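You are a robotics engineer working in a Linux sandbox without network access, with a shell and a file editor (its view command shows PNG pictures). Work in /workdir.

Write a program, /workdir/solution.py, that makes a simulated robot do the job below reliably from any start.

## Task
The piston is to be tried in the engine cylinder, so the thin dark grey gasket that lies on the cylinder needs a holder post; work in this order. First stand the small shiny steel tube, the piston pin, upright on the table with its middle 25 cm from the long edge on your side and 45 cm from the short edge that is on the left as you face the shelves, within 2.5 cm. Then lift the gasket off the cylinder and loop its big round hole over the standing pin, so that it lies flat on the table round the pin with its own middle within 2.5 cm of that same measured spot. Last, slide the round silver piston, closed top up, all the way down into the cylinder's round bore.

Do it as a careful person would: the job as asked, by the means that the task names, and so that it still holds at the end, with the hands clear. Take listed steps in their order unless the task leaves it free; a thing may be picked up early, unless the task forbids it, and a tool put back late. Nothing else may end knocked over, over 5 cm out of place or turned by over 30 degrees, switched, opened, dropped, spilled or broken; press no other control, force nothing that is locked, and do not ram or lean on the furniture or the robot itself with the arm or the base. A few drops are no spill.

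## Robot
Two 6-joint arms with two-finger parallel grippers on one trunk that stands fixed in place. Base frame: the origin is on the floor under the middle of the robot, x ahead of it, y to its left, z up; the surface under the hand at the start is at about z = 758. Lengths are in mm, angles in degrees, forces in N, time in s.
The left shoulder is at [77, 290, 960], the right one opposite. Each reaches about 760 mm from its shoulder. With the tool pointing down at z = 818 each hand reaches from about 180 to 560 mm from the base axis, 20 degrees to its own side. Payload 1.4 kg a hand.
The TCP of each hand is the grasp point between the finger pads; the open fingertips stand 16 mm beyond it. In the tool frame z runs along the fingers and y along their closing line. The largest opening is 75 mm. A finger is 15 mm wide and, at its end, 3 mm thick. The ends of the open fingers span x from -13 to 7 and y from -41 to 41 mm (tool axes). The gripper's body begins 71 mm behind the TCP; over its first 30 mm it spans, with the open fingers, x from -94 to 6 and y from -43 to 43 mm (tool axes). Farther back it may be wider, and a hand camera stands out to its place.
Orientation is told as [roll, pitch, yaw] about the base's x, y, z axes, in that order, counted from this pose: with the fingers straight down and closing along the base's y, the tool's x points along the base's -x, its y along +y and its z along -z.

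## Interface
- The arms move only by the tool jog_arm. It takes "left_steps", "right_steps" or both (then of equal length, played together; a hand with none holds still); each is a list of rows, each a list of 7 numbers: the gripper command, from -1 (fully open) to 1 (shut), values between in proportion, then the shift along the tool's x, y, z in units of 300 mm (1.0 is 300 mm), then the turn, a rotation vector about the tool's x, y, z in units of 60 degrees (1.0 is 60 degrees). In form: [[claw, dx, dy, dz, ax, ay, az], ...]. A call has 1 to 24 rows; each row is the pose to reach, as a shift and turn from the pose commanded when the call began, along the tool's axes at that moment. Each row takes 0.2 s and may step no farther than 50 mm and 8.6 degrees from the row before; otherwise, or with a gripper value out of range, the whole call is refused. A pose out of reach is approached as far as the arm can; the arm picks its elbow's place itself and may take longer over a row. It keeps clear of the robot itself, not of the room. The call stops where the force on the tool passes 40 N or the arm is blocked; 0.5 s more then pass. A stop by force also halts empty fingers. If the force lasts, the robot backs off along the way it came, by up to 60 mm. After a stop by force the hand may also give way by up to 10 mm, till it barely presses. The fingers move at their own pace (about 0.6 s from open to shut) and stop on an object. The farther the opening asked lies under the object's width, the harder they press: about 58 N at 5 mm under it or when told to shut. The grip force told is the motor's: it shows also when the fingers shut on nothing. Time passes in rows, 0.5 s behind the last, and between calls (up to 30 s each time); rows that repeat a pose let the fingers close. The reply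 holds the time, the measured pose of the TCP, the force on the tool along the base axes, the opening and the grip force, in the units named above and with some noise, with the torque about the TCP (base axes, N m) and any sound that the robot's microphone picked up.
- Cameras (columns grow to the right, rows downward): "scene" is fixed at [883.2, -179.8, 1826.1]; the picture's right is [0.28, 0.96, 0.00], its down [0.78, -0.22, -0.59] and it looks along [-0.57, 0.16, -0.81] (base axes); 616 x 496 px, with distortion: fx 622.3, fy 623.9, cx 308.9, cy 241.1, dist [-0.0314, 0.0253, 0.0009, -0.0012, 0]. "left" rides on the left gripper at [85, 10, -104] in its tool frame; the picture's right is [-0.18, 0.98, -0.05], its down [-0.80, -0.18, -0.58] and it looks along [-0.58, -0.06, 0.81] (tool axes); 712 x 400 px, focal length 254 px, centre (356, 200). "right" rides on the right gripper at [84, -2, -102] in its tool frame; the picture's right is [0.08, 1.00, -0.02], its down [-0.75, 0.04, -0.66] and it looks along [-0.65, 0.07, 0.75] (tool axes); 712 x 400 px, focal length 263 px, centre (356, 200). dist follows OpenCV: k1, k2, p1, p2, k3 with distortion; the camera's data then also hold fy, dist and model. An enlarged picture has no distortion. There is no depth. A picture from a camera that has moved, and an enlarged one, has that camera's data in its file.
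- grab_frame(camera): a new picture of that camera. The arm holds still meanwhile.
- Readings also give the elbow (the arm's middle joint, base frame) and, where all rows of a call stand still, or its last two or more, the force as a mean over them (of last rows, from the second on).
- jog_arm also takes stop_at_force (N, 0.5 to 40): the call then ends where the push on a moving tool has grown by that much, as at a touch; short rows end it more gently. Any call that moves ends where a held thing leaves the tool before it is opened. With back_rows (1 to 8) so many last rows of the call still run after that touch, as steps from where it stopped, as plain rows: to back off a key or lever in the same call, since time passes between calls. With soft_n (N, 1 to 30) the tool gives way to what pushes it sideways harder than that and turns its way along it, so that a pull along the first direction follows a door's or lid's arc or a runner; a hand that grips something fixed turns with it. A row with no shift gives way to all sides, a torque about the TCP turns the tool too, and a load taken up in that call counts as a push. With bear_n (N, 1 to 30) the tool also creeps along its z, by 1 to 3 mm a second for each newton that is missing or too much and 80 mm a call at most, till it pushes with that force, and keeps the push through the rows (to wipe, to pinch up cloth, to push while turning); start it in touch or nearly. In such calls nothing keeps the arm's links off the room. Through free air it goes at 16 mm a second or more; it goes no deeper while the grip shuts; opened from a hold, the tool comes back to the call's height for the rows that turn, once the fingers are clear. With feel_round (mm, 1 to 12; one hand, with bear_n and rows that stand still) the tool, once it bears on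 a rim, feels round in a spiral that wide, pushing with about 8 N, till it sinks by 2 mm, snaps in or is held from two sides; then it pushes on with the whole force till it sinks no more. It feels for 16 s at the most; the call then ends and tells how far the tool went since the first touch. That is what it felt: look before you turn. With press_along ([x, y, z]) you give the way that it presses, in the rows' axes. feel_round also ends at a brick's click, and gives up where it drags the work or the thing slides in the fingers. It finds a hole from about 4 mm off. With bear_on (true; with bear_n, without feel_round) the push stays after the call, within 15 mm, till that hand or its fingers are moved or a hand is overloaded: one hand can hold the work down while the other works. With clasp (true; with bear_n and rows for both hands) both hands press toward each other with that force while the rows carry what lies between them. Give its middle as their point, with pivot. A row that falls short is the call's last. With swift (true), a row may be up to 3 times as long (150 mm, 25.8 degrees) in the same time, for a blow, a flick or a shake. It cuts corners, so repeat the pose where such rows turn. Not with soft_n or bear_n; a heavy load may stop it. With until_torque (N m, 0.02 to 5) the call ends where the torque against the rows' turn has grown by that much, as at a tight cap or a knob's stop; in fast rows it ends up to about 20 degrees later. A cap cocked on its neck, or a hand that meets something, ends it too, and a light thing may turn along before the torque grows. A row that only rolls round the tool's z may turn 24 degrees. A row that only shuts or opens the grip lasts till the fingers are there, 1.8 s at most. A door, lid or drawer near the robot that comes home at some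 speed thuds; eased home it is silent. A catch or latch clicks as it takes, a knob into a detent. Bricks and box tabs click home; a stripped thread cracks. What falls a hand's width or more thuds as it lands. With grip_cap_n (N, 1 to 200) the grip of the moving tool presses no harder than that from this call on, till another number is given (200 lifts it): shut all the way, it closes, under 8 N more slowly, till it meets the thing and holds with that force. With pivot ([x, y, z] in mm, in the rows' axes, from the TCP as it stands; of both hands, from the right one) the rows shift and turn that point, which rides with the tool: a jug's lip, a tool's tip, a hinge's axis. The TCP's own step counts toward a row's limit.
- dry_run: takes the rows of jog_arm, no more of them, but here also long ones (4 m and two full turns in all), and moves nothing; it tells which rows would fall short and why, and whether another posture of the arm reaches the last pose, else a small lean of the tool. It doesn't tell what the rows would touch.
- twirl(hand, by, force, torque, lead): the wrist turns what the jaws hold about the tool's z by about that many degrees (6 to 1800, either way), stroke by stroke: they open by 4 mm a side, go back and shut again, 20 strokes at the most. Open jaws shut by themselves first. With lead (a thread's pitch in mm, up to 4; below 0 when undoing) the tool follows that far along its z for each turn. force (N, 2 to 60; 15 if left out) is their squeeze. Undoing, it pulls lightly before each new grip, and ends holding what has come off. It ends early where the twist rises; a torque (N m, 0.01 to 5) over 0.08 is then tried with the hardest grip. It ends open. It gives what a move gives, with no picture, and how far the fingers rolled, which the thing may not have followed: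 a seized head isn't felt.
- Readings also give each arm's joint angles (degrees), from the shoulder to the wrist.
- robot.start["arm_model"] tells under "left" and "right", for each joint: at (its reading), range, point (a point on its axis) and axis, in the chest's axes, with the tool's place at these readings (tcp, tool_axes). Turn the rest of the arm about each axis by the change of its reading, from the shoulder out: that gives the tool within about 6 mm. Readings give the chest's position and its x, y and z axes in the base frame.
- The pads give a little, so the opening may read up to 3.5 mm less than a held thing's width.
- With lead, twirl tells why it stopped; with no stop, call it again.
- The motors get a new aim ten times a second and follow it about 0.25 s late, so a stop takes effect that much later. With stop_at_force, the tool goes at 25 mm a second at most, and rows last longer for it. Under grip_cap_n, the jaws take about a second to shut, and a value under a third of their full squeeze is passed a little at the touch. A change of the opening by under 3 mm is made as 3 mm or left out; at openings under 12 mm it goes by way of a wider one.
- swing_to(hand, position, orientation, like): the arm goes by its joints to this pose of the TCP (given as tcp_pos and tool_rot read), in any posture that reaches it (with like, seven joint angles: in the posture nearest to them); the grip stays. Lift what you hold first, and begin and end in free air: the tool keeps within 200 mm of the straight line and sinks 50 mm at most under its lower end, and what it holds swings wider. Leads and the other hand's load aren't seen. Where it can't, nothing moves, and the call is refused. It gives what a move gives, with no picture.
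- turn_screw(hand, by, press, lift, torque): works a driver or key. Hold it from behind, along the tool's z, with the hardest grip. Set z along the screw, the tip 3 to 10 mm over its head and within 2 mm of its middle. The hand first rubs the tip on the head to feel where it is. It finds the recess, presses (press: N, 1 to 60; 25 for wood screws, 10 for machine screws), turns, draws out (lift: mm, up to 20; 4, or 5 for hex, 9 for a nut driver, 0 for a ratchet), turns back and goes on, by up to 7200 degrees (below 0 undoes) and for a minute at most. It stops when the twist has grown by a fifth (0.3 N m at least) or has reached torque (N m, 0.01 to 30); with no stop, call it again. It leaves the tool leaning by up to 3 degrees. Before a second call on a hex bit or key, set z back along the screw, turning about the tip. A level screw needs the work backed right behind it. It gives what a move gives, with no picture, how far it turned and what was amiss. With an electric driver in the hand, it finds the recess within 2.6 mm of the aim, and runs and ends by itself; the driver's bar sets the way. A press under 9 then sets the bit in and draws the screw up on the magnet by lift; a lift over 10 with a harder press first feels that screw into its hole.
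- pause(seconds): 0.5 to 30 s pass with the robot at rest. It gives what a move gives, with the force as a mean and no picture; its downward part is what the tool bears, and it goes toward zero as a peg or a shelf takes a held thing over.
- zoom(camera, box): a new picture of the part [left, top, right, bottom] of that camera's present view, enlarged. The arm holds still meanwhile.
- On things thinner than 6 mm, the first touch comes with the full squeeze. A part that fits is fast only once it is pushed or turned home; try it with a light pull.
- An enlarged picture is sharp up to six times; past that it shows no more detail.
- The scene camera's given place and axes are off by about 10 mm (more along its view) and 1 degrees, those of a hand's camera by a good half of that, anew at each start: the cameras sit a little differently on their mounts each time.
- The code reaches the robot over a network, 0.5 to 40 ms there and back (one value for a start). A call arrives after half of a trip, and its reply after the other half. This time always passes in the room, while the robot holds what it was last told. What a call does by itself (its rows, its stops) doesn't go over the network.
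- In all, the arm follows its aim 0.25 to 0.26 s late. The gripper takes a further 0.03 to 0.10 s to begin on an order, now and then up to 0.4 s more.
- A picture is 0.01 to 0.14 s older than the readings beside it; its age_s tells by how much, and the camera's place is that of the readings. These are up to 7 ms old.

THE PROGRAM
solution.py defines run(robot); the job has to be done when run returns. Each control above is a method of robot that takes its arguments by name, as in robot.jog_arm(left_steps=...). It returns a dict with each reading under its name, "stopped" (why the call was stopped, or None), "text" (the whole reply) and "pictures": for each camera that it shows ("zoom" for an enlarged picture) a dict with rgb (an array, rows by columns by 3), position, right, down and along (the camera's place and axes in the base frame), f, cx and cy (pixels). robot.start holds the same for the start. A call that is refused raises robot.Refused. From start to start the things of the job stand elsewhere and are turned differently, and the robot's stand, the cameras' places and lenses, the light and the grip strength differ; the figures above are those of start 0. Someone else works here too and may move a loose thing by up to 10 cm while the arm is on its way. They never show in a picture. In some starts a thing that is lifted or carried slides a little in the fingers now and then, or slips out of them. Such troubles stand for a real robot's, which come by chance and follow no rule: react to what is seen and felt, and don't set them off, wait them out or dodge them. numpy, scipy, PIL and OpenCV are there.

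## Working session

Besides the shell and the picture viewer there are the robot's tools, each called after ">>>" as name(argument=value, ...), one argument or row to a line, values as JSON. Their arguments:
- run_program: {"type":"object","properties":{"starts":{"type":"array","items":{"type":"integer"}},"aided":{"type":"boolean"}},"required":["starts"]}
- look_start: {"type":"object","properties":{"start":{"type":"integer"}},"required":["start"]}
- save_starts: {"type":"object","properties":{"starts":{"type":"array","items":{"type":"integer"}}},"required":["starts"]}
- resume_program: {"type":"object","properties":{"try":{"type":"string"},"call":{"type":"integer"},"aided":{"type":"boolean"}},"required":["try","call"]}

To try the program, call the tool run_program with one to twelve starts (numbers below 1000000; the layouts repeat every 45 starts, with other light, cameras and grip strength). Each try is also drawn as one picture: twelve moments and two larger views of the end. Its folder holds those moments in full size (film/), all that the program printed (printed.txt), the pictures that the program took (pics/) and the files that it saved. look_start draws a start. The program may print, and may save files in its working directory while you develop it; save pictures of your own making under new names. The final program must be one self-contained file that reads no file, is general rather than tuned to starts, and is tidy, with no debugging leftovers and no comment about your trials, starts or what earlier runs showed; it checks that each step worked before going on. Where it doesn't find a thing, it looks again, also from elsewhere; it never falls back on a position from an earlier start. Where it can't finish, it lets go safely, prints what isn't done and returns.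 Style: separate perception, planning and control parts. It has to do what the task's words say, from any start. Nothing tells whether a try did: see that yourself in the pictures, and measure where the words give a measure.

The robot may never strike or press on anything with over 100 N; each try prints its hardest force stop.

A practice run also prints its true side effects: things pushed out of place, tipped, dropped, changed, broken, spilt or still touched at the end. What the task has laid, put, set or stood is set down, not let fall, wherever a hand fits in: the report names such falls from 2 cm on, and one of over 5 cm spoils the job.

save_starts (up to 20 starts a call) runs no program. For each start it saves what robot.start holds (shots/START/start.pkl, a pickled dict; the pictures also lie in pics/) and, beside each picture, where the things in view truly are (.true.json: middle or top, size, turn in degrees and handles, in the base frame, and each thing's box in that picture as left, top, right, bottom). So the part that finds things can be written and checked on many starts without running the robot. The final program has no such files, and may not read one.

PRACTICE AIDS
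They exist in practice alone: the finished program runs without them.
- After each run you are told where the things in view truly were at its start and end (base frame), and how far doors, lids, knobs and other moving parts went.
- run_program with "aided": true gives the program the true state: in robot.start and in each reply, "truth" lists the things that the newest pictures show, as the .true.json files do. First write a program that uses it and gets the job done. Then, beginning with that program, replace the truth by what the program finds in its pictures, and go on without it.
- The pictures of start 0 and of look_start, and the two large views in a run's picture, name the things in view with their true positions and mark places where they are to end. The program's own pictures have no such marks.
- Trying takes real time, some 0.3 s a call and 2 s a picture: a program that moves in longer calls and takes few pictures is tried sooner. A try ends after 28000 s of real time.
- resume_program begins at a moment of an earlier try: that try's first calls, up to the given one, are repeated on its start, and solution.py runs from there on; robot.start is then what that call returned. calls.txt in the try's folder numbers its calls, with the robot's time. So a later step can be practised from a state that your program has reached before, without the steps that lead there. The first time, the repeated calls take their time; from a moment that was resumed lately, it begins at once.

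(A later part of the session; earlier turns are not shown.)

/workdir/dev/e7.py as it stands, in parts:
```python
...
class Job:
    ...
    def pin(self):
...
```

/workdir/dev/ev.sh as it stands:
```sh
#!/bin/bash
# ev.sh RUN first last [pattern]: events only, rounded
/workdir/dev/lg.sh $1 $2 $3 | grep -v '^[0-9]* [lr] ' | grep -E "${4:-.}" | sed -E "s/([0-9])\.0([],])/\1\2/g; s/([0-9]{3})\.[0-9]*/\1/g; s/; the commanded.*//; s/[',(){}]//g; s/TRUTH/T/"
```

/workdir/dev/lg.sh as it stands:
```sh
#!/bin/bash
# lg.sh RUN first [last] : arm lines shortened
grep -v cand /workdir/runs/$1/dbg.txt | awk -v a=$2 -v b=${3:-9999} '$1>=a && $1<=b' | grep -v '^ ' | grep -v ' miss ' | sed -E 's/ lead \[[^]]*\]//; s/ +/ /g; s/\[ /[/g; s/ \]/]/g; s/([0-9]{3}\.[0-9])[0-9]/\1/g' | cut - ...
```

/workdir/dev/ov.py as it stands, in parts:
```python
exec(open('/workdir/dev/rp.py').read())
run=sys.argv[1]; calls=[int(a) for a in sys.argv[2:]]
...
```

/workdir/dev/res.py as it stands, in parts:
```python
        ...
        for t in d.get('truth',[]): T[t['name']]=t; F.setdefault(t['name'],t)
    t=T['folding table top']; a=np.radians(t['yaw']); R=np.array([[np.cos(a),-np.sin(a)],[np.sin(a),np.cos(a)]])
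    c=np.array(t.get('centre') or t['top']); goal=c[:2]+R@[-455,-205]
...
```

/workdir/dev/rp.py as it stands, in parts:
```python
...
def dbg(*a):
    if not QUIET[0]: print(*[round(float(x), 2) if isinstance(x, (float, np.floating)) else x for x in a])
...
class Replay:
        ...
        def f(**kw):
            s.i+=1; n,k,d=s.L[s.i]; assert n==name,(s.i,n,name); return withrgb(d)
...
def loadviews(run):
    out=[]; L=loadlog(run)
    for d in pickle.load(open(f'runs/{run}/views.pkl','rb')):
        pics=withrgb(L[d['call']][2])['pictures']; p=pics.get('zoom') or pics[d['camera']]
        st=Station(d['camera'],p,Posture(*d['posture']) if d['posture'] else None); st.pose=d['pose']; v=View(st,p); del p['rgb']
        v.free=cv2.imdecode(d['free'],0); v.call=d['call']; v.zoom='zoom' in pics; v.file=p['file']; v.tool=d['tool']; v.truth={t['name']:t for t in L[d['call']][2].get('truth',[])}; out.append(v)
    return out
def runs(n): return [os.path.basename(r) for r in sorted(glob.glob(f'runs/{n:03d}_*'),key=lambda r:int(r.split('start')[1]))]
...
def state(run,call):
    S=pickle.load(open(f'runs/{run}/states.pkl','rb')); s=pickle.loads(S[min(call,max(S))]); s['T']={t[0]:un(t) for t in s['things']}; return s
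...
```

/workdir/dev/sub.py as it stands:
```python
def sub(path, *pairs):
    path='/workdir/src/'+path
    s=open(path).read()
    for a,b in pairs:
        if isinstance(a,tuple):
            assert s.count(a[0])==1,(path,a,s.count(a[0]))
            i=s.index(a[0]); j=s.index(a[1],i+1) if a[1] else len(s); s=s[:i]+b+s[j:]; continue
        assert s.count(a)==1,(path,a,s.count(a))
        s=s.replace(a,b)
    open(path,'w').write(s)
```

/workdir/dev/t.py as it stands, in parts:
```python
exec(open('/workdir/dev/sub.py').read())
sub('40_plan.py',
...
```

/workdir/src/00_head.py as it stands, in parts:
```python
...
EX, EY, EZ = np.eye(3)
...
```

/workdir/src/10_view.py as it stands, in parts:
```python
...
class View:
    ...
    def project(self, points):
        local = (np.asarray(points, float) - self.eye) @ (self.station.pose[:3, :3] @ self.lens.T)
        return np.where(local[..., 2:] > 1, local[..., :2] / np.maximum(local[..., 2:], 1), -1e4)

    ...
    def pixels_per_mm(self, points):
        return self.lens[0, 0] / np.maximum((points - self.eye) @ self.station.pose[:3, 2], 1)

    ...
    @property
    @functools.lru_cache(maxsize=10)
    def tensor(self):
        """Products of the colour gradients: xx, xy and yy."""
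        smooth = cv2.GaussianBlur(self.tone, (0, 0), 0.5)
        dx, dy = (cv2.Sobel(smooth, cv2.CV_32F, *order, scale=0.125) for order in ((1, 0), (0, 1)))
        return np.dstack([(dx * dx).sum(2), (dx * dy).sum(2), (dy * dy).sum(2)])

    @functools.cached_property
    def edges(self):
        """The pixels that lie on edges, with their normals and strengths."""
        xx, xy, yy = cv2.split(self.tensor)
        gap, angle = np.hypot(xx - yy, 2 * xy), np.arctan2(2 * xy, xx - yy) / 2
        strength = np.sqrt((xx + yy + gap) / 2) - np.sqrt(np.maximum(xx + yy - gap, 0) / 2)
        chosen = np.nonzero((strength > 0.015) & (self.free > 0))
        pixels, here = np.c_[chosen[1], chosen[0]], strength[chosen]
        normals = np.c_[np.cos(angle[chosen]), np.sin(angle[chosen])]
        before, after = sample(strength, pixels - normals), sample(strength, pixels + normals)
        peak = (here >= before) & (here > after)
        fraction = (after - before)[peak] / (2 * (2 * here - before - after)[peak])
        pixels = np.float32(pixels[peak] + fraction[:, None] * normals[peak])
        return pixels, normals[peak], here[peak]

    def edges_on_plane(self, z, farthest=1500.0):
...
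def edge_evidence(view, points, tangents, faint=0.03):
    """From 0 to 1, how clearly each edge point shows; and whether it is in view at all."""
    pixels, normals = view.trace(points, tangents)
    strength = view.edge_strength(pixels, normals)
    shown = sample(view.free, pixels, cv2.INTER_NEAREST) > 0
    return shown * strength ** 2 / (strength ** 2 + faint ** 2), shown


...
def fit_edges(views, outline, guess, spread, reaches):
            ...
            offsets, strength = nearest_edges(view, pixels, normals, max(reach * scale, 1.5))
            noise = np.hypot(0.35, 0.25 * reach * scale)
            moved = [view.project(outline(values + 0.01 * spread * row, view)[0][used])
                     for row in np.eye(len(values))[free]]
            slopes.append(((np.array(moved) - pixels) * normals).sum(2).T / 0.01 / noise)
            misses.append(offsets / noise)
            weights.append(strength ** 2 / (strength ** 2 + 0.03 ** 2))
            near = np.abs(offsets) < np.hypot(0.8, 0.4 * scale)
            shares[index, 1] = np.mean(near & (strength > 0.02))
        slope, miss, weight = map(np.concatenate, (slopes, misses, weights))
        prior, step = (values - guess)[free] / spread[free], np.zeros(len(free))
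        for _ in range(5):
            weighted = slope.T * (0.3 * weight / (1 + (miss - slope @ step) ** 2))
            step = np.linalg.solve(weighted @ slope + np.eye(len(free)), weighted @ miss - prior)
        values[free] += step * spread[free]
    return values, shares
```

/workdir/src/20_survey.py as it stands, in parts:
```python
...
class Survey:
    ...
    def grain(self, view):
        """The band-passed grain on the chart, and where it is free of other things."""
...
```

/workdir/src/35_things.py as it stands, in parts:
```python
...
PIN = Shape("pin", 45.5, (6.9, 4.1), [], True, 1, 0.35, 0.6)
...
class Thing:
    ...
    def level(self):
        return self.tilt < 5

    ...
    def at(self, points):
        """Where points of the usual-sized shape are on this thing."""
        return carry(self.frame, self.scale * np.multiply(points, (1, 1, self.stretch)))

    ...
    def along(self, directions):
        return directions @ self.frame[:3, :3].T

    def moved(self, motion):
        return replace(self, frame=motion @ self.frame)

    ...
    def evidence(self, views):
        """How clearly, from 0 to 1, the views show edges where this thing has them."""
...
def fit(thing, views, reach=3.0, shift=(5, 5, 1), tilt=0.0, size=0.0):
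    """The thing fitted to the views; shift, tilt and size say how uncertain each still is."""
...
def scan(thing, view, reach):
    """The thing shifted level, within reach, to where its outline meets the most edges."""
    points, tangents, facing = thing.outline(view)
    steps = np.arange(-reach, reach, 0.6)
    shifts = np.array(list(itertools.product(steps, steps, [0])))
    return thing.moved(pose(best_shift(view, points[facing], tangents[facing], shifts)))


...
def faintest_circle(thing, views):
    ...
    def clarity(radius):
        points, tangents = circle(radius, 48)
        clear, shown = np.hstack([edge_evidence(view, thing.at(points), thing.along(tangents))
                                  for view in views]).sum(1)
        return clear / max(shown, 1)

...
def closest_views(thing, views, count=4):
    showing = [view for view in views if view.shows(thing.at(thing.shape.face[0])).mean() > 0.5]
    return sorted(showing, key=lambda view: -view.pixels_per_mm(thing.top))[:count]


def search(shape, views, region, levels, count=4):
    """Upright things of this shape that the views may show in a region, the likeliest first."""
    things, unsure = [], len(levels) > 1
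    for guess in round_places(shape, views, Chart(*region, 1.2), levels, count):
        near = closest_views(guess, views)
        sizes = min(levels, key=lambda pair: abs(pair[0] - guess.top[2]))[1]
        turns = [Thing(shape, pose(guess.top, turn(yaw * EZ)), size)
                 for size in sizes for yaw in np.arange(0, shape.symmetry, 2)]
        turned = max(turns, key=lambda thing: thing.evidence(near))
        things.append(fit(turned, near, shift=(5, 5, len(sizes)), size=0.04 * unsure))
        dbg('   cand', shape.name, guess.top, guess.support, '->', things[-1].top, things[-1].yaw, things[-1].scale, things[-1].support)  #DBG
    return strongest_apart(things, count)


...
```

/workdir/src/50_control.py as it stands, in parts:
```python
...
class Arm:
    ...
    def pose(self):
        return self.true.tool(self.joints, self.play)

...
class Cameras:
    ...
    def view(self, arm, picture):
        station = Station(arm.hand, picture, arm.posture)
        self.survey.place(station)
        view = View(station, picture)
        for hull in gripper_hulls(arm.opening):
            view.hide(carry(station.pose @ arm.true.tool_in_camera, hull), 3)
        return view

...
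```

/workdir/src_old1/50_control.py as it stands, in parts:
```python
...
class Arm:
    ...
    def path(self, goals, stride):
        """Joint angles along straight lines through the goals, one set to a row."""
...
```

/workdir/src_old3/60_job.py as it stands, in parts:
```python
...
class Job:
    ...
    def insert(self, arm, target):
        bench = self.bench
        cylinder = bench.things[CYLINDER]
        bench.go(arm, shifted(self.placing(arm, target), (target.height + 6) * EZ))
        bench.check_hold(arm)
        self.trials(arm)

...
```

>>> run_program(
  starts=[4,20,21,22,23,24,25,26,27,28,47,50],
  aided=true,
)

```text
start 4: the program ran to its end; ended at 391 s after 196 calls; force stops 0; side effects: none; picture: runs/037_start4/film.png
truly, at the start (base frame, mm): wrist pin middle [728.0, 71.0, 777.0], turned 168.0 degrees; folding table top top [610.0, -339.0, 754.0], turned -96.0 degrees; steel head gasket middle [570.0, -163.0, 828.0], turned -96.0 degrees; piston middle [408.0, -41.0, 775.0], turned 124.0 degrees; cylinder bore top [572.0, -148.0, 754.0], turned -108.0 degrees; engine cylinder middle [572.0, -152.0, 790.0], turned -96.0 degrees; cylinder stud middle [641.0, 454.0, 758.0], turned -93.0 degrees; cylinder stud middle [645.0, 494.0, 758.0], turned -97.0 degrees; cylinder stud middle [649.0, 474.0, 758.0], turned -95.0 degrees; short socket middle [564.0, -416.0, 768.0], turned -86.0 degrees; cylinder stud middle [653.0, 512.0, 758.0], turned -99.0 degrees
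truly, at the end (base frame, mm): wrist pin middle [449.0, 142.0, 777.0], turned 163.0 degrees; folding table top top [610.0, -339.0, 754.0], turned -96.0 degrees; steel head gasket middle [454.0, 139.0, 755.0], turned -42.0 degrees; piston middle [571.0, -147.0, 775.0], turned 107.0 degrees; cylinder bore top [571.0, -147.0, 754.0], turned -107.0 degrees; steel rule middle [536.0, -515.0, 755.0], turned 176.0 degrees; can lid middle [636.0, -467.0, 936.0], turned -21.0 degrees; small torque wrench setting grip middle [459.0, -711.0, 771.0], turned to 0.0 degrees (shut 0.0, open 270.0); short socket middle [564.0, -416.0, 768.0], turned -86.0 degrees; small ratchet middle [575.0, -560.0, 764.0], turned -167.0 degrees; parts cleaner can middle [636.0, -467.0, 844.0], turned -21.0 degrees; taper punch middle [567.0, -640.0, 761.0], turned 110.0 degrees
truly, parts that move: small torque wrench setting grip turns from 0 (shut) to 270 (open) degrees: 0 at the start, 0 to 0 on the way, 0 at the end
The job is done.

start 20: the program ran to its end; ended at 371 s after 191 calls; force stops 0; side effects: none; picture: runs/037_start20/film.png
truly, at the start (base frame, mm): wrist pin middle [461.0, 62.0, 785.0], turned -99.0 degrees; folding table top top [696.0, -203.0, 762.0], turned -84.0 degrees; steel head gasket middle [488.0, -53.0, 831.0], turned -84.0 degrees; piston middle [313.0, -93.0, 782.0], turned -135.0 degrees; engine cylinder middle [487.0, -42.0, 796.0], turned -84.0 degrees; short socket middle [638.0, -310.0, 776.0], turned -109.0 degrees
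truly, at the end (base frame, mm): wrist pin middle [444.0, 234.0, 785.0], turned -79.0 degrees; folding table top top [696.0, -203.0, 762.0], turned -84.0 degrees; steel head gasket middle [447.0, 235.0, 763.0], turned 35.0 degrees; piston middle [483.0, -37.0, 782.0], turned -39.0 degrees
truly, parts that move: small torque wrench setting grip turns from 0 (shut) to 270 (open) degrees: 0 at the start, 0 to 0 on the way, 0 at the end
The job is done.

start 21: the program ran to its end; ended at 434 s after 230 calls; force stops 0; side effects: none; picture: runs/037_start21/film.png
truly, at the start (base frame, mm): 
truly, at the end (base frame, mm): 
Setback: the piston is not where it was.
The job is done.

start 22: the program ran to its end; ended at 463 s after 224 calls; force stops 0; side effects: none; picture: runs/037_start22/film.png
truly, at the start (base frame, mm): wrist pin middle [699.0, 123.0, 789.0], turned 2.0 degrees; folding table top top [616.0, -312.0, 765.0], turned -91.0 degrees; steel head gasket middle [523.0, -140.0, 836.0], turned -91.0 degrees; piston middle [413.0, -18.0, 785.0], turned 18.0 degrees; cylinder bore top [524.0, -125.0, 766.0], turned -103.0 degrees; engine cylinder middle [524.0, -128.0, 800.0], turned -91.0 degrees; cylinder stud middle [576.0, 481.0, 769.0], turned -88.0 degrees; cylinder stud middle [577.0, 519.0, 769.0], turned -92.0 degrees; cylinder stud middle [583.0, 500.0, 769.0], turned -90.0 degrees; short socket middle [561.0, -445.0, 779.0], turned -134.0 degrees; cylinder stud middle [584.0, 540.0, 769.0], turned -94.0 degrees; can lid middle [653.0, -437.0, 948.0], turned -16.0 degrees; steel rule middle [526.0, -485.0, 766.0], turned 172.0 degrees; parts cleaner can middle [653.0, -437.0, 855.0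], turned -16.0 degrees
truly, at the end (base frame, mm): wrist pin middle [426.0, 148.0, 789.0], turned -6.0 degrees; folding table top top [616.0, -312.0, 765.0], turned -91.0 degrees; steel head gasket middle [422.0, 142.0, 766.0], turned -18.0 degrees; piston middle [520.0, -127.0, 785.0], turned 104.0 degrees; cylinder bore top [520.0, -127.0, 766.0], turned -97.0 degrees; steel rule middle [526.0, -485.0, 766.0], turned 172.0 degrees; short socket middle [561.0, -445.0, 779.0], turned -134.0 degrees; can lid middle [653.0, -437.0, 948.0], turned -16.0 degrees; small torque wrench setting grip middle [499.0, -696.0, 782.0], turned to 0.0 degrees (shut 0.0, open 270.0); small ratchet middle [601.0, -535.0, 775.0], turned -162.0 degrees; cylinder stud middle [576.0, 481.0, 769.0], turned -88.0 degrees; cylinder stud middle [577.0, 519.0, 769.0], turned -92.0 degrees; parts cleaner can middle [653.0, -437.0, 855.0], turned -16.0 degrees; cylinder stud middle [583.0, 500.0, 769.0], turned -90.0 degrees; cylinder stud middle [584.0, 540.0, 769.0], turned -94.0 degrees
truly, parts that move: small torque wrench setting grip turns from 0 (shut) to 270 (open) degrees: 0 at the start, 0 to 0 on the way, 0 at the end
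Setback: the table's edges and the parts do not all show.
The job is done.

start 23: the program ran to its end; ended at 367 s after 193 calls; force stops 0; side effects: none; picture: runs/037_start23/film.png
truly, at the start (base frame, mm): wrist pin middle [706.0, 200.0, 786.0], turned 12.0 degrees; folding table top top [699.0, -176.0, 763.0], turned -84.0 degrees; steel head gasket middle [518.0, -25.0, 831.0], turned -84.0 degrees; piston middle [392.0, 121.0, 782.0], turned 16.0 degrees; engine cylinder middle [517.0, -12.0, 797.0], turned -84.0 degrees; short socket middle [626.0, -331.0, 777.0], turned -89.0 degrees
truly, at the end (base frame, mm): wrist pin middle [450.0, 258.0, 786.0], turned 13.0 degrees; folding table top top [699.0, -176.0, 763.0], turned -84.0 degrees; steel head gasket middle [450.0, 262.0, 764.0], turned 40.0 degrees; piston middle [513.0, -7.0, 782.0], turned -9.0 degrees; cylinder stud middle [561.0, 607.0, 767.0], turned -81.0 degrees; cylinder stud middle [565.0, 625.0, 767.0], turned -83.0 degrees
The job is done.

start 24: the program ran to its end; ended at 450 s after 236 calls; force stops 0; side effects: none; picture: runs/037_start24/film.png
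truly, at the start (base frame, mm): wrist pin middle [556.0, -6.0, 779.0], turned -77.0 degrees; folding table top top [744.0, -298.0, 756.0], turned -84.0 degrees; steel head gasket middle [627.0, -140.0, 827.0], turned -84.0 degrees; piston middle [308.0, -152.0, 776.0], turned -110.0 degrees; engine cylinder middle [626.0, -128.0, 791.0], turned -84.0 degrees
truly, at the end (base frame, mm): wrist pin middle [496.0, 135.0, 779.0], turned -66.0 degrees; folding table top top [744.0, -298.0, 756.0], turned -84.0 degrees; steel head gasket middle [497.0, 132.0, 756.0], turned -70.0 degrees; piston middle [621.0, -125.0, 776.0], turned -138.0 degrees; cylinder bore top [621.0, -125.0, 756.0], turned -99.0 degrees
Setback: the piston is not where it was.
The job is done.

start 25: the program ran to its end; ended at 363 s after 189 calls; force stops 0; side effects: none; picture: runs/037_start25/film.png
truly, at the start (base frame, mm): wrist pin middle [455.0, 119.0, 781.0], turned -2.0 degrees; folding table top top [657.0, -219.0, 757.0], turned -86.0 degrees; steel head gasket middle [509.0, -17.0, 832.0], turned -86.0 degrees; piston middle [297.0, -134.0, 778.0], turned 21.0 degrees; engine cylinder middle [508.0, -6.0, 794.0], turned -86.0 degrees; short socket middle [593.0, -351.0, 771.0], turned -81.0 degrees
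truly, at the end (base frame, mm): wrist pin middle [416.0, 224.0, 781.0], turned 12.0 degrees; folding table top top [657.0, -219.0, 757.0], turned -86.0 degrees; steel head gasket middle [420.0, 225.0, 758.0], turned 32.0 degrees; piston middle [507.0, -3.0, 778.0], turned 21.0 degrees; cylinder bore top [507.0, -3.0, 757.0], turned -95.0 degrees; small torque wrench setting grip middle [575.0, -613.0, 774.0], turned to 0.0 degrees (shut 0.0, open 270.0)
truly, parts that move: small torque wrench setting grip turns from 0 (shut) to 270 (open) degrees: 0 at the start, 0 to 0 on the way, 0 at the end
The job is done.

start 26: the program ran to its end; ended at 452 s after 232 calls; force stops 0; side effects: none; picture: runs/037_start26/film.png
truly, at the start (base frame, mm): wrist pin middle [626.0, 93.0, 788.0], turned -61.0 degrees; folding table top top [681.0, -197.0, 767.0], turned -85.0 degrees; steel head gasket middle [575.0, -36.0, 842.0], turned -85.0 degrees; piston middle [311.0, -20.0, 788.0], turned -41.0 degrees; cylinder bore top [574.0, -21.0, 767.0], turned -97.0 degrees; engine cylinder middle [574.0, -25.0, 804.0], turned -85.0 degrees
truly, at the end (base frame, mm): wrist pin middle [439.0, 242.0, 788.0], turned -49.0 degrees; folding table top top [681.0, -197.0, 767.0], turned -85.0 degrees; steel head gasket middle [438.0, 239.0, 767.0], turned -99.0 degrees; piston middle [572.0, -24.0, 788.0], turned -131.0 degrees; cylinder bore top [572.0, -24.0, 767.0], turned -99.0 degrees; cylinder stud middle [555.0, 586.0, 771.0], turned -82.0 degrees; cylinder stud middle [559.0, 606.0, 771.0], turned -84.0 degrees; cylinder stud middle [552.0, 626.0, 771.0], turned -86.0 degrees
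truly, parts that move: small torque wrench setting grip turns from 0 (shut) to 270 (open) degrees: 0 at the start, 0 to 0 on the way, 0 at the end
Setback: the piston is not where it was.
The job is done.

start 27: the program ran to its end; ended at 493 s after 254 calls; force stops 0; side effects: none; picture: runs/037_start27/film.png
truly, at the start (base frame, mm): wrist pin middle [433.0, 128.0, 777.0], turned 147.0 degrees; folding table top top [824.0, -6.0, 756.0], turned -48.0 degrees; steel head gasket middle [523.0, -49.0, 824.0], turned -48.0 degrees; piston middle [481.0, -226.0, 775.0], turned 34.0 degrees; cylinder bore top [513.0, -38.0, 756.0], turned -60.0 degrees; spark plug middle [405.0, 463.0, 830.0], turned -19.0 degrees; cylinder stud middle [248.0, 542.0, 760.0], turned -45.0 degrees; cylinder stud middle [239.0, 560.0, 760.0], turned -47.0 degrees; engine cylinder middle [515.0, -41.0, 790.0], turned -48.0 degrees; cylinder head middle [420.0, 458.0, 789.0], turned -19.0 degrees; cylinder stud middle [222.0, 570.0, 760.0], turned -49.0 degrees; cylinder stud middle [214.0, 588.0, 760.0], turned -51.0 degrees; lube dish middle [477.0, 731.0, 778.0], turned -88.0 degrees; head nut middle [574.0, 241.0, 760.0], turned 36.0 degrees; head nut middle [611.0, 303.0, 760.0], turned 18.0 degrees
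truly, at the end (base frame, mm): wrist pin middle [361.0, 193.0, 777.0], turned 152.0 degrees; folding table top top [824.0, -6.0, 756.0], turned -48.0 degrees; steel head gasket middle [365.0, 195.0, 757.0], turned 69.0 degrees; piston middle [511.0, -29.0, 775.0], turned 53.0 degrees; cylinder bore top [511.0, -29.0, 756.0], turned -77.0 degrees
Setback: the right arm cannot reach along its way.
The job is done.

start 28: the program ran to its end; ended at 346 s after 184 calls; force stops 0; side effects: none; picture: runs/037_start28/film.png
truly, at the start (base frame, mm): wrist pin middle [488.0, 178.0, 778.0], turned 137.0 degrees; folding table top top [624.0, -207.0, 755.0], turned -85.0 degrees; steel head gasket middle [357.0, -60.0, 823.0], turned -85.0 degrees; piston middle [240.0, -85.0, 774.0], turned -178.0 degrees; cylinder bore top [356.0, -44.0, 755.0], turned -97.0 degrees; engine cylinder middle [356.0, -48.0, 789.0], turned -85.0 degrees; head nut middle [561.0, 148.0, 759.0], turned -42.0 degrees; head nut middle [614.0, 116.0, 759.0], turned 53.0 degrees; spark plug middle [592.0, 424.0, 835.0], turned -13.0 degrees; head nut middle [642.0, 128.0, 759.0], turned -62.0 degrees; short socket middle [592.0, -310.0, 769.0], turned -59.0 degrees; cylinder head middle [608.0, 419.0, 791.0], turned -13.0 degrees; head nut middle [668.0, 74.0, 759.0], turned -40.0 degrees; can lid middle [674.0, -328.0, 937.0], turned -10.0 degrees; nut dish middle [720.0, 203.0, 776.0], turned -70.0 degrees; parts cleaner can middle [674.0, -328.0, 845.0], turned -10.0 degrees
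truly, at the end (base frame, mm): wrist pin middle [373.0, 232.0, 778.0], turned 140.0 degrees; folding table top top [624.0, -207.0, 755.0], turned -85.0 degrees; steel head gasket middle [373.0, 228.0, 756.0], turned -101.0 degrees; piston middle [356.0, -46.0, 774.0], turned -170.0 degrees; cylinder bore top [356.0, -46.0, 755.0], turned -99.0 degrees; small torque wrench setting grip middle [549.0, -602.0, 772.0], turned to 0.0 degrees (shut 0.0, open 270.0); steel rule middle [587.0, -394.0, 756.0], turned -173.0 degrees
truly, parts that move: small torque wrench setting grip turns from 0 (shut) to 270 (open) degrees: 0 at the start, 0 to 0 on the way, 0 at the end
The job is done.

start 47: the program ran to its end; ended at 379 s after 193 calls; force stops 0; side effects: none; picture: runs/037_start47/film.png
truly, at the start (base frame, mm): 
truly, at the end (base frame, mm): 
The job is done.

start 50: the program ran to its end; ended at 706 s after 309 calls; force stops 0; side effects: none; picture: runs/037_start50/film.png
truly, at the start (base frame, mm): wrist pin middle [633.0, 35.0, 786.0], turned -96.0 degrees; folding table top top [665.0, -264.0, 761.0], turned -89.0 degrees; steel head gasket middle [607.0, -97.0, 832.0], turned -89.0 degrees; piston middle [433.0, -142.0, 781.0], turned 64.0 degrees; engine cylinder middle [607.0, -84.0, 796.0], turned -89.0 degrees
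truly, at the end (base frame, mm): wrist pin middle [633.0, 35.0, 786.0], turned -96.0 degrees; folding table top top [665.0, -264.0, 761.0], turned -89.0 degrees; steel head gasket middle [607.0, -97.0, 832.0], turned -89.0 degrees; piston middle [433.0, -142.0, 781.0], turned 64.0 degrees
Setback: the pin is not to be found.
Setback: the pin is not to be found.
Setback: the pin is not to be found.
Setback: the pin is not to be found.
Setback: the pin is not to be found.
Not done: stand the pin on the spot; loop the gasket over the pin; slide the piston into the bore.
```

```bash
cd /workdir && sed -i "s/^    t=T\['folding table top'\]/    if len(T)<5: print(r,'no truth'); continue\n&/" dev/res.py; python3 dev/res.py 37; dev/ev.sh 037_start50 0 100; grep cand runs/037_start50/dbg.txt | head -12;  dev/ev.sh 037_start22 0 72; grep cand runs/037_start22/dbg.txt | head -12; dev/ev.sh 036_start0 80 200
```

```text
037_start4 196 pin [-7. -5.] 0 gasket [-4. -0.] 0 piston [  1.   4. -15.] cyl [-2.  1.] 1.0 dips 1 plans nggs setb 0
037_start20 191 pin [-6.  0.] 0 gasket [-7.  3.] 0 piston [  0.   3. -14.] cyl [-4.  2.] 3.0 dips 1 plans nggs setb 0
037_start21 230 pin [-0.  3.] 0 gasket [ 1. -1.] 0 piston [  0.   3. -14.] cyl [0. 0.] 2.0 dips 2 plans nggss setb 1
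037_start22 224 pin [-2.  7.] 0 gasket [4. 3.] 0 piston [  0.   3. -15.] cyl [-4. -2.] 6.0 dips 1 plans nggs setb 1
037_start23 193 pin [-3.  3.] 0 gasket [-7.  3.] 0 piston [ -1.   4. -15.] cyl [-3.  1.] 5.0 dips 1 plans nggs setb 0
037_start24 236 pin [-2.  4.] 0 gasket [2. 4.] 0 piston [  0.   4. -15.] cyl [-5. -1.] -3.0 dips 1 plans nggss setb 1
037_start25 189 pin [-4. -5.] 0 gasket [-4. -0.] 0 piston [  0.   4. -16.] cyl [-1. -1.] 3.0 dips 1 plans nggs setb 0
037_start26 232 pin [-3.  2.] 0 gasket [-1.  1.] 0 piston [  0.   4. -16.] cyl [-2. -3.] -2.0 dips 1 plans nggss setb 1
037_start27 254 pin [-3. -6.] 0 gasket [-2. -2.] 0 piston [ -2.   3. -15.] cyl [-2.  9.] -17.0 dips 2 plans nggss setb 1
037_start28 184 pin [-4. -7.] 0 gasket [-0. -7.] 0 piston [  0.   3. -15.] cyl [ 0. -1.] -2.0 dips 1 plans nggs setb 0
037_start47 193 pin [-28. 191.] 0 gasket [254.  70.] 0 piston [-225.   52.  -15.] cyl [0. 0.] 0.0 dips 1 plans nggs setb 0
037_start50 309 pin [155. 178.] 0 gasket [287. 150.] 0 piston [-174.  -58.  -15.] cyl [0. 0.] 0.0 dips 0 plans  setb 5
0 T st pin: [633 35 786] -96 0 gasket: [607 -97 832] -89 0 piston: [433 -142 781] 64 0 linder: [607 -84 7
0 fingers [1.35 4.34 3.06 -0.09 -0.15 -0.03] [1.]
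0 fingers [0.55 0.42 1.21 0.03 -0.01 -0.09] [0.99]
34 table -89.5 808 658
42 MEASURE pin [640 24.6 809] [-0.7 0.18 -0.57] 0.01 1.13 0.59 0.48 tilted 0.42 0.58
83 MEASURE pin [641 24.87 809] [-0.15 -0.01 -0.82] 0.01 1.14 0.58 0.46 tilted 0.22 0.58
89 MEASURE pin [646 22.49 805] [-4.63 3.37 3.6] 0.0 0.95 0.52 0.36 tilted 5.79 0.6
89 UNDONE [stand the pin on the spot]
89 SETBACK the pin is not to be found
98 MEASURE pin [639 23.11 811] [-2.19 -1.32 1.09] 0.01 1.15 0.55 0.53 tilted 1.61 0.53
34    cand pin [642.    24.8  808.69] 0.35 -> [641.48  24.43 809.26] -0.01 1.11 0.79
34    cand pin [800.4  -97.6  811.41] 0.19 -> [799.19 -97.68 811.99] -0.0 1.15 0.22
34    cand pin [774.   -13.6  803.23] 0.16 -> [775.36 -11.95 802.53] 0.0 0.93 0.41
34    cand pin [794.4  -74.8  810.05] 0.15 -> [795.64 -73.52 809.42] -0.0 1.09 0.23
34    cand piston [ 438.  -149.2  799. ] 0.34 -> [ 438.56 -149.22  798.38] 62.93 1.05 0.85
34    cand piston [ 811.2  -116.8   800.12] 0.15 -> [ 811.31 -116.81  800.32] 35.06 1.06 0.2
34    cand piston [640.8  -80.8  802.38] 0.13 -> [641.25 -80.46 802.34] 43.75 1.16 0.26
34    cand piston [ 808.8  -130.    797.88] 0.12 -> [ 807.58 -129.46  797.74] 23.27 1.01 0.16
34    cand gasket [613.2  -91.6  830.72] 0.4 -> [612.79 -90.93 830.64] -89.9 1.0 0.87
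34    cand gasket [621.6  -88.   822.56] 0.25 -> [620.95 -88.09 822.77] -89.51 1.04 0.66
34    cand gasket [ 621.6  -107.2   822.56] 0.16 -> [ 622.08 -107.87  822.65] -89.14 1.04 0.38
34    cand gasket [627.6  -78.4  828.68] 0.13 -> [625.64 -78.25 829.54] -31.89 1.07 0.23
0 T st pin: [699 123 789] 2 0 gasket: [523 -140 836] -91 0 piston: [413 -18 785] 18 0 linder: [524 -128 8
0 fingers [-2.63 -3.8 0.66 -0.21 -0.35 0.08] [0.92]
0 fingers [3.61 0.02 6.05 -0.16 0.2 0.17] [1.]
34 table -93.5 666 791
34 SETBACK the tables edges and the parts do not all show
34 fingers [-2.63 -3.8 0.66 -0.21 -0.35 0.08] [0.92]
34 fingers [3.61 0.02 6.05 -0.16 0.2 0.17] [1.]
34    cand pin [770.4  -91.6  811.41] 0.23 -> [773.05 -92.42 811.61] 0.0 1.13 0.17
34    cand pin [ 765.6  -116.8   804.59] 0.2 -> [ 766.45 -118.73  804.78] 0.0 0.97 0.19
34    cand pin [ 766.8  -161.2   803.23] 0.18 -> [ 765.74 -160.95  803.12] -0.0 0.95 0.14
34    cand pin [ 744.   -132.4   803.23] 0.16 -> [ 743.06 -130.21  804.28] 0.0 0.96 0.18
34    cand piston [405.6 -29.2 799. ] 0.29 -> [405.49 -29.3  799.02] 16.5 1.06 0.79
34    cand piston [ 754.8  -133.6   802.38] 0.15 -> [ 755.05 -133.11  802.35] 12.37 1.1 0.22
34    cand piston [ 760.8  -150.4   796.75] 0.15 -> [ 760.4  -149.02  796.75] 16.6 0.99 0.25
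34    cand piston [ 768.   -136.    796.75] 0.13 -> [ 768.46 -135.76  796.73] 25.46 0.98 0.21
34    cand gasket [ 512.4  -140.8   830.72] 0.25 -> [ 512.97 -140.58  831.24] -93.51 1.03 0.78
34    cand gasket [799.2  234.8  832.76] 0.15 -> [797.03 235.74 834.25] 113.59 0.92 0.37
34    cand gasket [787.2 231.2 834.8] 0.12 -> [794.24 231.49 832.48] 102.61 0.95 0.3
34    cand gasket [789.6 284.  824.6] 0.12 -> [788.57 283.84 825.29] -50.64 1.08 0.29
88 T gasket: [355 -127 825] -90 0
88 SLID [array[0.36 33.75 0.3] np.float640.9153439153439155]
88 SLIDE 180 [-0.1 4.85 -0.]
88 PLAN gasket right room 1.0 lean -0.0 swing -32.1 84.9
91 GLANCE gasket [354 -119 828] [0.53 -1.12 -0.5] -90.33 0.94
96 T gasket: [348 -129 842] -95 1
96 HOLD gasket [-3.73 -0.71 0.3] -5.62 0.93 tilted [-3.83 -0.65 0.48] [0.26 -0.08] 0.93
99 T gasket: [396 54 819] -37 89
99 HOLD gasket [3.67 -16.05 -0.27] -10.65 0.05 tilted [-3.4 -22.45 -7.73] [-13.21 -27.44] 0.09
116 T gasket: [483 61 758] -46 180
120 MEASURE pin [395 117 808] [-0.01 -0.34 -0.18] -1.1 1.08 0.99 0.9 tilted 0.21 0.99
126 MEASURE gasket [394 97.4 759] [5.98 -12.02 -1.23] 45.15 1.0 0.06 0.06 tilted 3.09 0.06
126 FALLEN gasket [474 62.86 761] [-0. 0. 1.] 0.83
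132 MEASURE gasket [475 62.01 761] [0.61 -0.92 0.72] -46.85 1.0 0.95 0.7 tilted 0.03 0.94
132 UNDONE [loop the gasket over the pin]
132 PLAN gasket left room 1.0 lean -0.0 swing -107 1.65
135 GLANCE gasket [474 62.86 762] [-0.42 0.84 0.18] -47.03 0.93
141 T gasket: [482 60 773] -46 180
141 HOLD gasket [0.15 -1.56 -1.42] 0.03 0.91 tilted [0.18 -1.64 -1.43] [0.41 0.07] 0.91
144 T gasket: [393 128 823] 62 180
144 HOLD gasket [0.17 -0.43 0.21] -0.07 0.85 tilted [0.28 -0.21 -0.01] [-0.33 0.48] 0.86
159 MEASURE pin [395 116 808] [0.26 -0.23 -0.36] -1.1 1.08 0.99 0.91 tilted 0.28 0.98
165 MEASURE gasket [392 107 761] [1.54 -0.29 0.69] 61.37 1.0 0.89 0.77 tilted 0.34 0.91
174 MEASURE piston [259 -26.29 796] [1.15 0.06 -1.23] 13.87 1.0 0.97 0.98 tilted 0.18 0.98
174 tongue 3 0.08 0.87 1.0
174 tongue 2 0.08 0.05 1.0
174 UNDONE [slide the piston into the bore]
180 MEASURE cylinder [355 -153 825] [2.4 -1.35 -1.62] -93.32 1.0 0.93 0.98 tilted 0.73 0.91
180 PLAN piston right room 1.0 lean -0.0 swing 20.0 0.0
183 GLANCE piston [259 -26. 796] [0.15 0.29 0.05] 14.04 0.96
189 HOLD piston [-0.28 -0.03 0.28] -0.09 0.94 tilted [-0.28 -0.04 0.29] [0.01 0.03] 0.94
192 HOLD piston [0.21 0.05 0.11] -0.16 0.91 tilted [0.21 0.04 0.13] [0.07 -0.05] 0.91
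192 tongue 3 0.3 0.95 1.0
193 GLANCE cylinder [356 -154 825] [0.99 -0.68 -0.06] -93.51 0.9
195 ENTRY dip [-5.24 0.13 -2.45] 7.05 146
196 ENTRY lean [3.03 0.81 -3.17] 4.51 146
198 HOLD piston [-0.4 0.03 0.02] 0.39 0.9 tilted [-0.43 0.03 0.04] [-0. 0.12] 0.89
198 ENTRY roll [4.66 1.2 -4.04] -1.46 146
199 ENTRY wobble [3.06 1.7 -13.53] -0.36 146
```

```bash
cd /workdir && cat dev/ov.py mont.py dev/mont.py 2>/dev/null; dev/ev.sh 037_start50 100 310 MEASURE; cat > /tmp/a.py <<'E'
import sys; sys.path.insert(0,'/workdir/dev')
from rp import *
V=loadviews('037_start50'); pin=state('037_start50',42)['T']['pin']
ims=[]
def crop(v,p,h=40):
    u=v.project(p); s=v.pixels_per_mm(p)*h
    M=np.array([[160/s,0,160-160/s*u[0]],[0,160/s,160-160/s*u[1]]])
    im=cv2.warpAffine(v.rgb[...,::-1]//np.uint8(2-v.free)[...,None],M,(320,320),flags=cv2.INTER_CUBIC); cv2.putText(im,str(v.call),(2,12),0,.5,(0,255,0)); return im
for v in V:
    if v.zoom and v.call<100: ims.append(crop(v,pin.top-15*EZ))
ims=ims[:8]
V=loadviews('037_start22'); pin=state('037_start22',82)['T']['pin']
for v in closest_views(pin,[v for v in V if v.call<=34]): ims.append(crop(v,pin.top-15*EZ)); print(v.call,v.pixels_per_mm(pin.top),pin.evidence([v]))
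while len(ims)<12: ims.append(ims[0]*0)
cv2.imwrite('v/a.png',np.vstack([np.hstack(ims[i:i+4]) for i in (0,4,8)]))
E
python3 /tmp/a.py
```

```text
exec(open('/workdir/dev/rp.py').read())
run=sys.argv[1]; calls=[int(a) for a in sys.argv[2:]]
V={v.call:v for v in loadviews(run)}
S=pickle.load(open(f'runs/{run}/states.pkl','rb'))
un = lambda t: t and Thing(dict(pin=PIN, piston=PISTON, gasket=GASKET, cylinder=CYLINDER)[t[0]], *t[1:])
fs=[]
for c in calls:
    c=min(k for k in V if k>=c); v=V[c]; s=pickle.loads(S[min(c,max(S))]); sets=[]
    for t in map(un,s['things']):
        p,_,f=t.outline(v); sets.append(p[f])
    for a in s['arms']:
        if a['load']:
            t=un(a['load']).moved(v.tool); p,_,f=t.outline(v); sets.append(p[f])
    cv2.imwrite(f'v/o{c}.png',overlay(v,*sets)); fs.append(f'v/o{c}.png')
mont(fs,'v/a.png',2,1)
import sys,cv2,numpy as np
def mont(files,out,cols=3,scale=1.0,labels=None):
    ims=[]
    for i,f in enumerate(files):
        im=cv2.imread(f) if isinstance(f,str) else f.copy()
        if im is None: continue
        if scale!=1: im=cv2.resize(im,None,fx=scale,fy=scale,interpolation=cv2.INTER_AREA)
        lab=labels[i] if labels else (f[-40:] if isinstance(f,str) else str(i))
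        cv2.putText(im,lab,(5,15),cv2.FONT_HERSHEY_SIMPLEX,0.45,(0,255,255),1)
        ims.append(im)
    h=max(i.shape[0] for i in ims);w=max(i.shape[1] for i in ims)
    rows=(len(ims)+cols-1)//cols
    M=np.zeros((rows*h,cols*w,3),np.uint8)
    for k,im in enumerate(ims):
        M[k//cols*h:k//cols*h+im.shape[0],k%cols*w:k%cols*w+im.shape[1]]=im
    cv2.imwrite(out,M)
if __name__=='__main__':
    mont(sys.argv[4:],sys.argv[1],int(sys.argv[2]),float(sys.argv[3]))
139 MEASURE pin [642 24.25 809] [0.1 -0.22 -1.12] 0.01 1.13 0.57 0.48 tilted 0.37 0.58
148 MEASURE pin [771 -30.95 804] [-2.74 -13.23 -0.22] 0.01 0.96 0.15 0.15 tilted 3.5 0.16
157 MEASURE pin [642 25.24 809] [0.59 0.81 -0.76] 0.01 1.13 0.59 0.5 tilted 0.43 0.59
198 MEASURE pin [640 25.15 810] [-1.43 0.03 0.03] 0.01 1.13 0.58 0.46 tilted 0.4 0.58
207 MEASURE pin [642 24.96 810] [0.59 0.53 -0.32] 0.01 1.13 0.58 0.49 tilted 0.32 0.59
248 MEASURE pin [642 24.64 809] [0.87 -0.22 -0.86] 0.01 1.13 0.59 0.5 tilted 0.45 0.58
254 MEASURE pin [644 23.1 806] [-6.49 3.07 4.27] 0.01 0.94 0.52 0.37 tilted 5.98 0.59
263 MEASURE pin [649 23.78 810] [7.55 -0.65 -0.04] -0.01 1.18 0.56 0.49 tilted 0.67 0.52
304 MEASURE pin [642 24.89 809] [0.89 -0.67 -0.61] 0.01 1.14 0.5 0.5 tilted 1.11 0.52
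13 1.0889353091750045 0.10183962288940145
11 0.8681861250017446 0.16180407360534146
5 0.7445160517071822 0.11287446615274342
9 0.7060089252365133 0.06452980014620276
```

View /workdir/v/a.png

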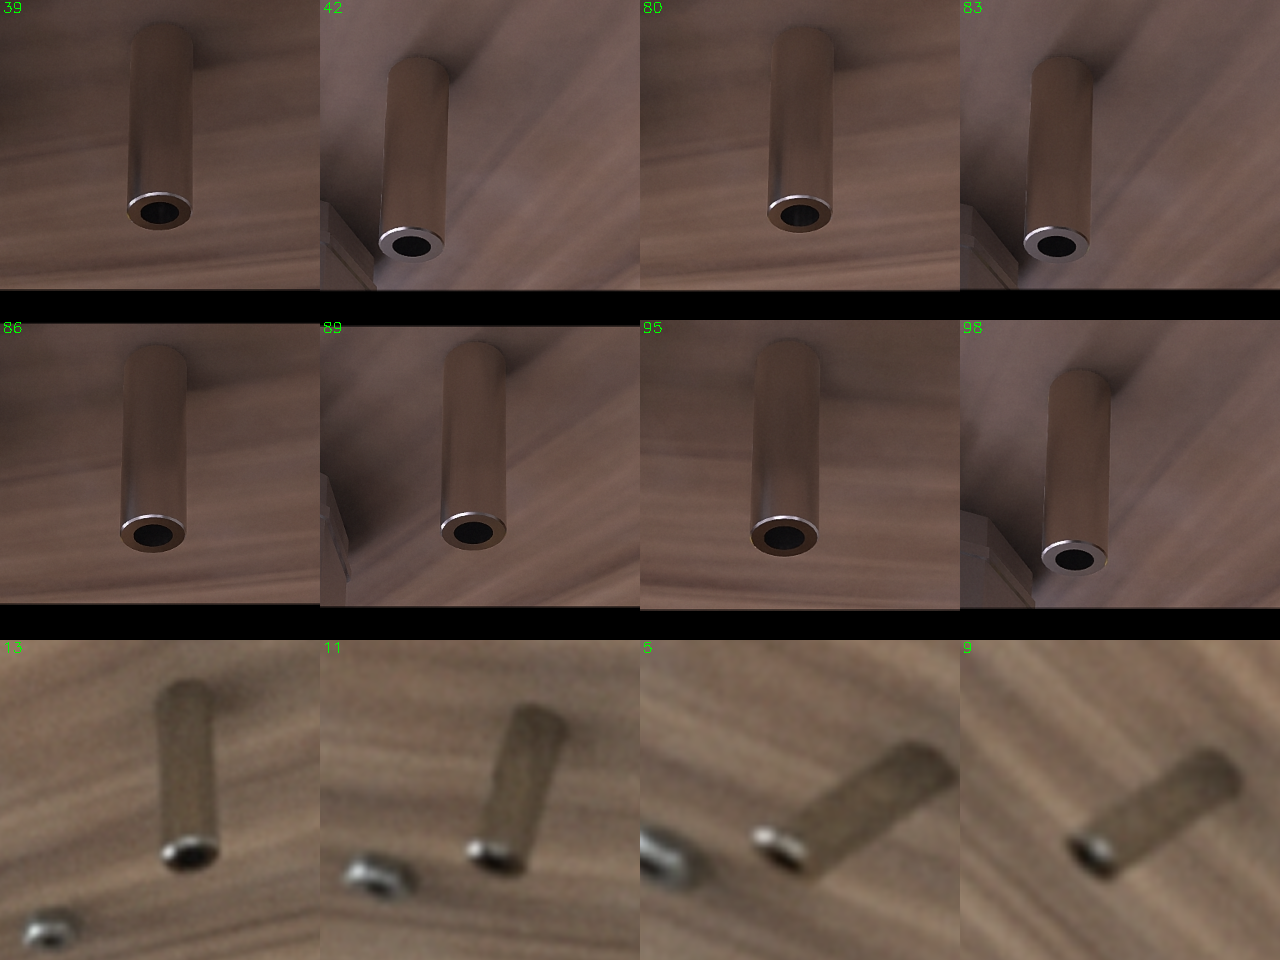

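```bash
cd /workdir && python3 - <<'E'
exec(open('dev/sub.py').read())
sub('10_view.py',
('''    @functools.cached_property
    def edges(self):''','''    @functools.cached_property
    def faintest_edge(self):
        """The least strength at which an edge stands out from this picture's grain."""
        xx, _, yy = self.tensor[::4, ::4].T
        return np.clip(KK * np.sqrt(np.median(xx + yy)), 0.006, 0.02)

    @functools.cached_property
    def edges(self):'''),
('near & (strength > 0.02)','near & (strength > view.faintest_edge)'))
sub('35_things.py',
('def search(shape, views, region, levels, count=4):','def search(shape, views, region, levels):'),
('    things, unsure = [], len(levels) > 1\n','    things, unsure, count = [], len(levels) > 1, 32 if shape is PIN else 5\n'),
('edge_evidence(view, thing.at(points), thing.along(tangents))\n                                  for view in views]).sum(1)','edge_evidence(view, thing.at(points), thing.along(tangents),\n                                                1.5 * view.faintest_edge) for view in views]).sum(1)'))
E
cat > /tmp/a.py <<'E'
import sys; sys.path.insert(0,'/workdir/dev')
import rp
from rp import *
import re
rng=np.random.default_rng(0)
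for run in runs(37)+runs(36):
    if not os.path.exists(f'runs/{run}/views.pkl'): continue
    V=loadviews(run); out=run
    calls=[(int(a),b) for a,b in re.findall(r'(\d+) MEASURE (\w+)',open(f'runs/{run}/dbg.txt').read())]
    for name in ('pin','gasket','piston'):
        cs=[c for c,n in calls if n==name]
        if not cs: continue
        c=cs[-1] if name=='gasket' else cs[0]; th=state(run,c)['T'][name]; vs=[v for v in V if v.zoom and v.call<=c][-2:]
        out+=f' | {name}'
        for K in (99,2.0,1.2):
            rp.KK=K; r=[]; f=[]
            for v in vs:
                v.__dict__.pop('faintest_edge',None)
                t=fit(scan(th,v,15),[v],3,(3,3,3),size=.04*(name=='pin')); r.append(t.support)
                rng=np.random.default_rng(0)
                for k in range(4): f.append(fit(scan(t.moved(pose(30*level(rng.uniform(0,360)))),v,8),[v],3,(3,3,3)).support)
            out+=f'  {np.mean(r):.2f}/{max(f):.2f}'
        out+=f' ({1000*vs[0].faintest_edge:.0f})'
    print(out,flush=True)
E
python3 /tmp/a.py
```

```text
037_start4 | pin  0.99/0.27  0.99/0.27  0.99/0.35 (14) | gasket  0.94/0.14  0.94/0.14  0.94/0.15 (14) | piston  0.98/0.29  0.98/0.29  0.98/0.29 (17)
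037_start20 | pin  0.99/0.26  1.00/0.32  1.00/0.42 (11) | gasket  0.89/0.13  0.89/0.13  0.89/0.16 (10) | piston  0.98/0.31  0.99/0.31  0.99/0.33 (8)
037_start21 | pin  0.97/0.03  0.97/0.03  0.98/0.06 (16) | gasket  0.92/0.17  0.92/0.17  0.92/0.18 (17) | piston  0.97/0.28  0.97/0.28  0.98/0.29 (11)
037_start22 | pin  0.98/0.24  0.98/0.24  0.98/0.29 (14) | gasket  0.89/0.14  0.89/0.14  0.89/0.17 (13) | piston  0.98/0.29  0.99/0.30  1.00/0.34 (8)
037_start23 | pin  0.97/0.34  0.97/0.36  0.99/0.39 (12) | gasket  0.86/0.15  0.86/0.16  0.87/0.18 (12) | piston  0.97/0.31  0.97/0.34  0.98/0.37 (9)
037_start24 | pin  0.98/0.15  0.98/0.15  0.98/0.21 (9) | gasket  0.91/0.17  0.92/0.18  0.92/0.21 (8) | piston  0.96/0.24  0.97/0.25  0.97/0.26 (9)
037_start25 | pin  0.95/0.18  0.95/0.18  0.96/0.26 (16) | gasket  0.90/0.17  0.90/0.17  0.90/0.18 (18) | piston  0.99/0.30  0.99/0.30  1.00/0.34 (9)
037_start26 | pin  0.99/0.32  0.99/0.32  0.99/0.44 (11) | gasket  0.93/0.17  0.93/0.17  0.93/0.22 (10) | piston  0.99/0.30  0.99/0.30  1.00/0.31 (9)
037_start27 | pin  0.98/0.11  0.99/0.11  0.99/0.15 (9) | gasket  0.93/0.16  0.93/0.16  0.93/0.19 (10) | piston  0.95/0.29  0.95/0.29  0.96/0.30 (17)
037_start28 | pin  1.00/0.08  1.00/0.10  1.00/0.18 (8) | gasket  0.92/0.15  0.92/0.15  0.92/0.19 (11) | piston  0.97/0.29  0.97/0.29  0.97/0.30 (20)
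037_start47 | pin  0.98/0.15  0.98/0.15  1.00/0.19 (12) | gasket  0.93/0.16  0.93/0.16  0.93/0.18 (13) | piston  0.95/0.18  0.95/0.18  0.96/0.19 (11)
037_start50 | pin  0.74/0.19  0.74/0.19  0.76/0.27 (13)
036_start0 | pin  0.98/0.08  0.98/0.08  0.98/0.10 (16) | gasket  0.89/0.17  0.89/0.17  0.89/0.17 (18) | piston  0.98/0.30  0.98/0.30  0.98/0.31 (14)
036_start1 | pin  1.00/0.13  1.00/0.13  1.00/0.16 (8) | gasket  0.94/0.19  0.94/0.19  0.94/0.20 (11) | piston  0.98/0.28  1.00/0.30  1.00/0.31 (8)
036_start11 | pin  0.99/0.16  0.99/0.18  1.00/0.24 (12) | gasket  0.93/0.15  0.93/0.15  0.93/0.17 (12) | piston  0.96/0.28  0.96/0.28  0.97/0.34 (10)
036_start12 | pin  0.97/0.13  0.98/0.15  0.99/0.20 (9) | gasket  0.94/0.16  0.94/0.16  0.95/0.18 (18) | piston  0.96/0.31  0.97/0.31  0.98/0.36 (8)
036_start13 | pin  0.98/0.13  0.98/0.13  0.99/0.18 (12) | gasket  0.89/0.12  0.89/0.12  0.89/0.15 (13) | piston  0.94/0.26  0.95/0.26  0.95/0.27 (11)
036_start14 | pin  0.99/0.13  0.99/0.15  0.99/0.21 (8) | gasket  0.93/0.19  0.93/0.20  0.93/0.23 (9) | piston  0.98/0.30  0.99/0.30  0.99/0.34 (8)
036_start15 | pin  0.97/0.10  0.98/0.10  0.98/0.13 (7) | gasket  0.93/0.18  0.93/0.18  0.93/0.20 (15) | piston  0.98/0.28  0.99/0.29  1.00/0.33 (8)
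036_start16 | pin  1.00/0.38  1.00/0.38  1.00/0.47 (10) | gasket  0.94/0.13  0.94/0.13  0.94/0.20 (12) | piston  0.98/0.32  0.98/0.32  0.98/0.34 (14)
036_start18 | pin  0.99/0.15  0.99/0.21  0.99/0.24 (8) | gasket  0.94/0.16  0.94/0.17  0.94/0.23 (9) | piston  0.98/0.34  0.98/0.34  0.98/0.34 (11)
036_start19 | pin  1.00/0.17  1.00/0.18  1.00/0.20 (10) | gasket  0.92/0.16  0.92/0.18  0.92/0.22 (11) | piston  1.00/0.31  1.00/0.31  1.00/0.31 (16)
036_start29 | pin  0.99/0.34  0.99/0.34  0.99/0.39 (17) | gasket  0.92/0.16  0.92/0.16  0.93/0.19 (17) | piston  0.96/0.28  0.96/0.28  0.97/0.29 (11)
```

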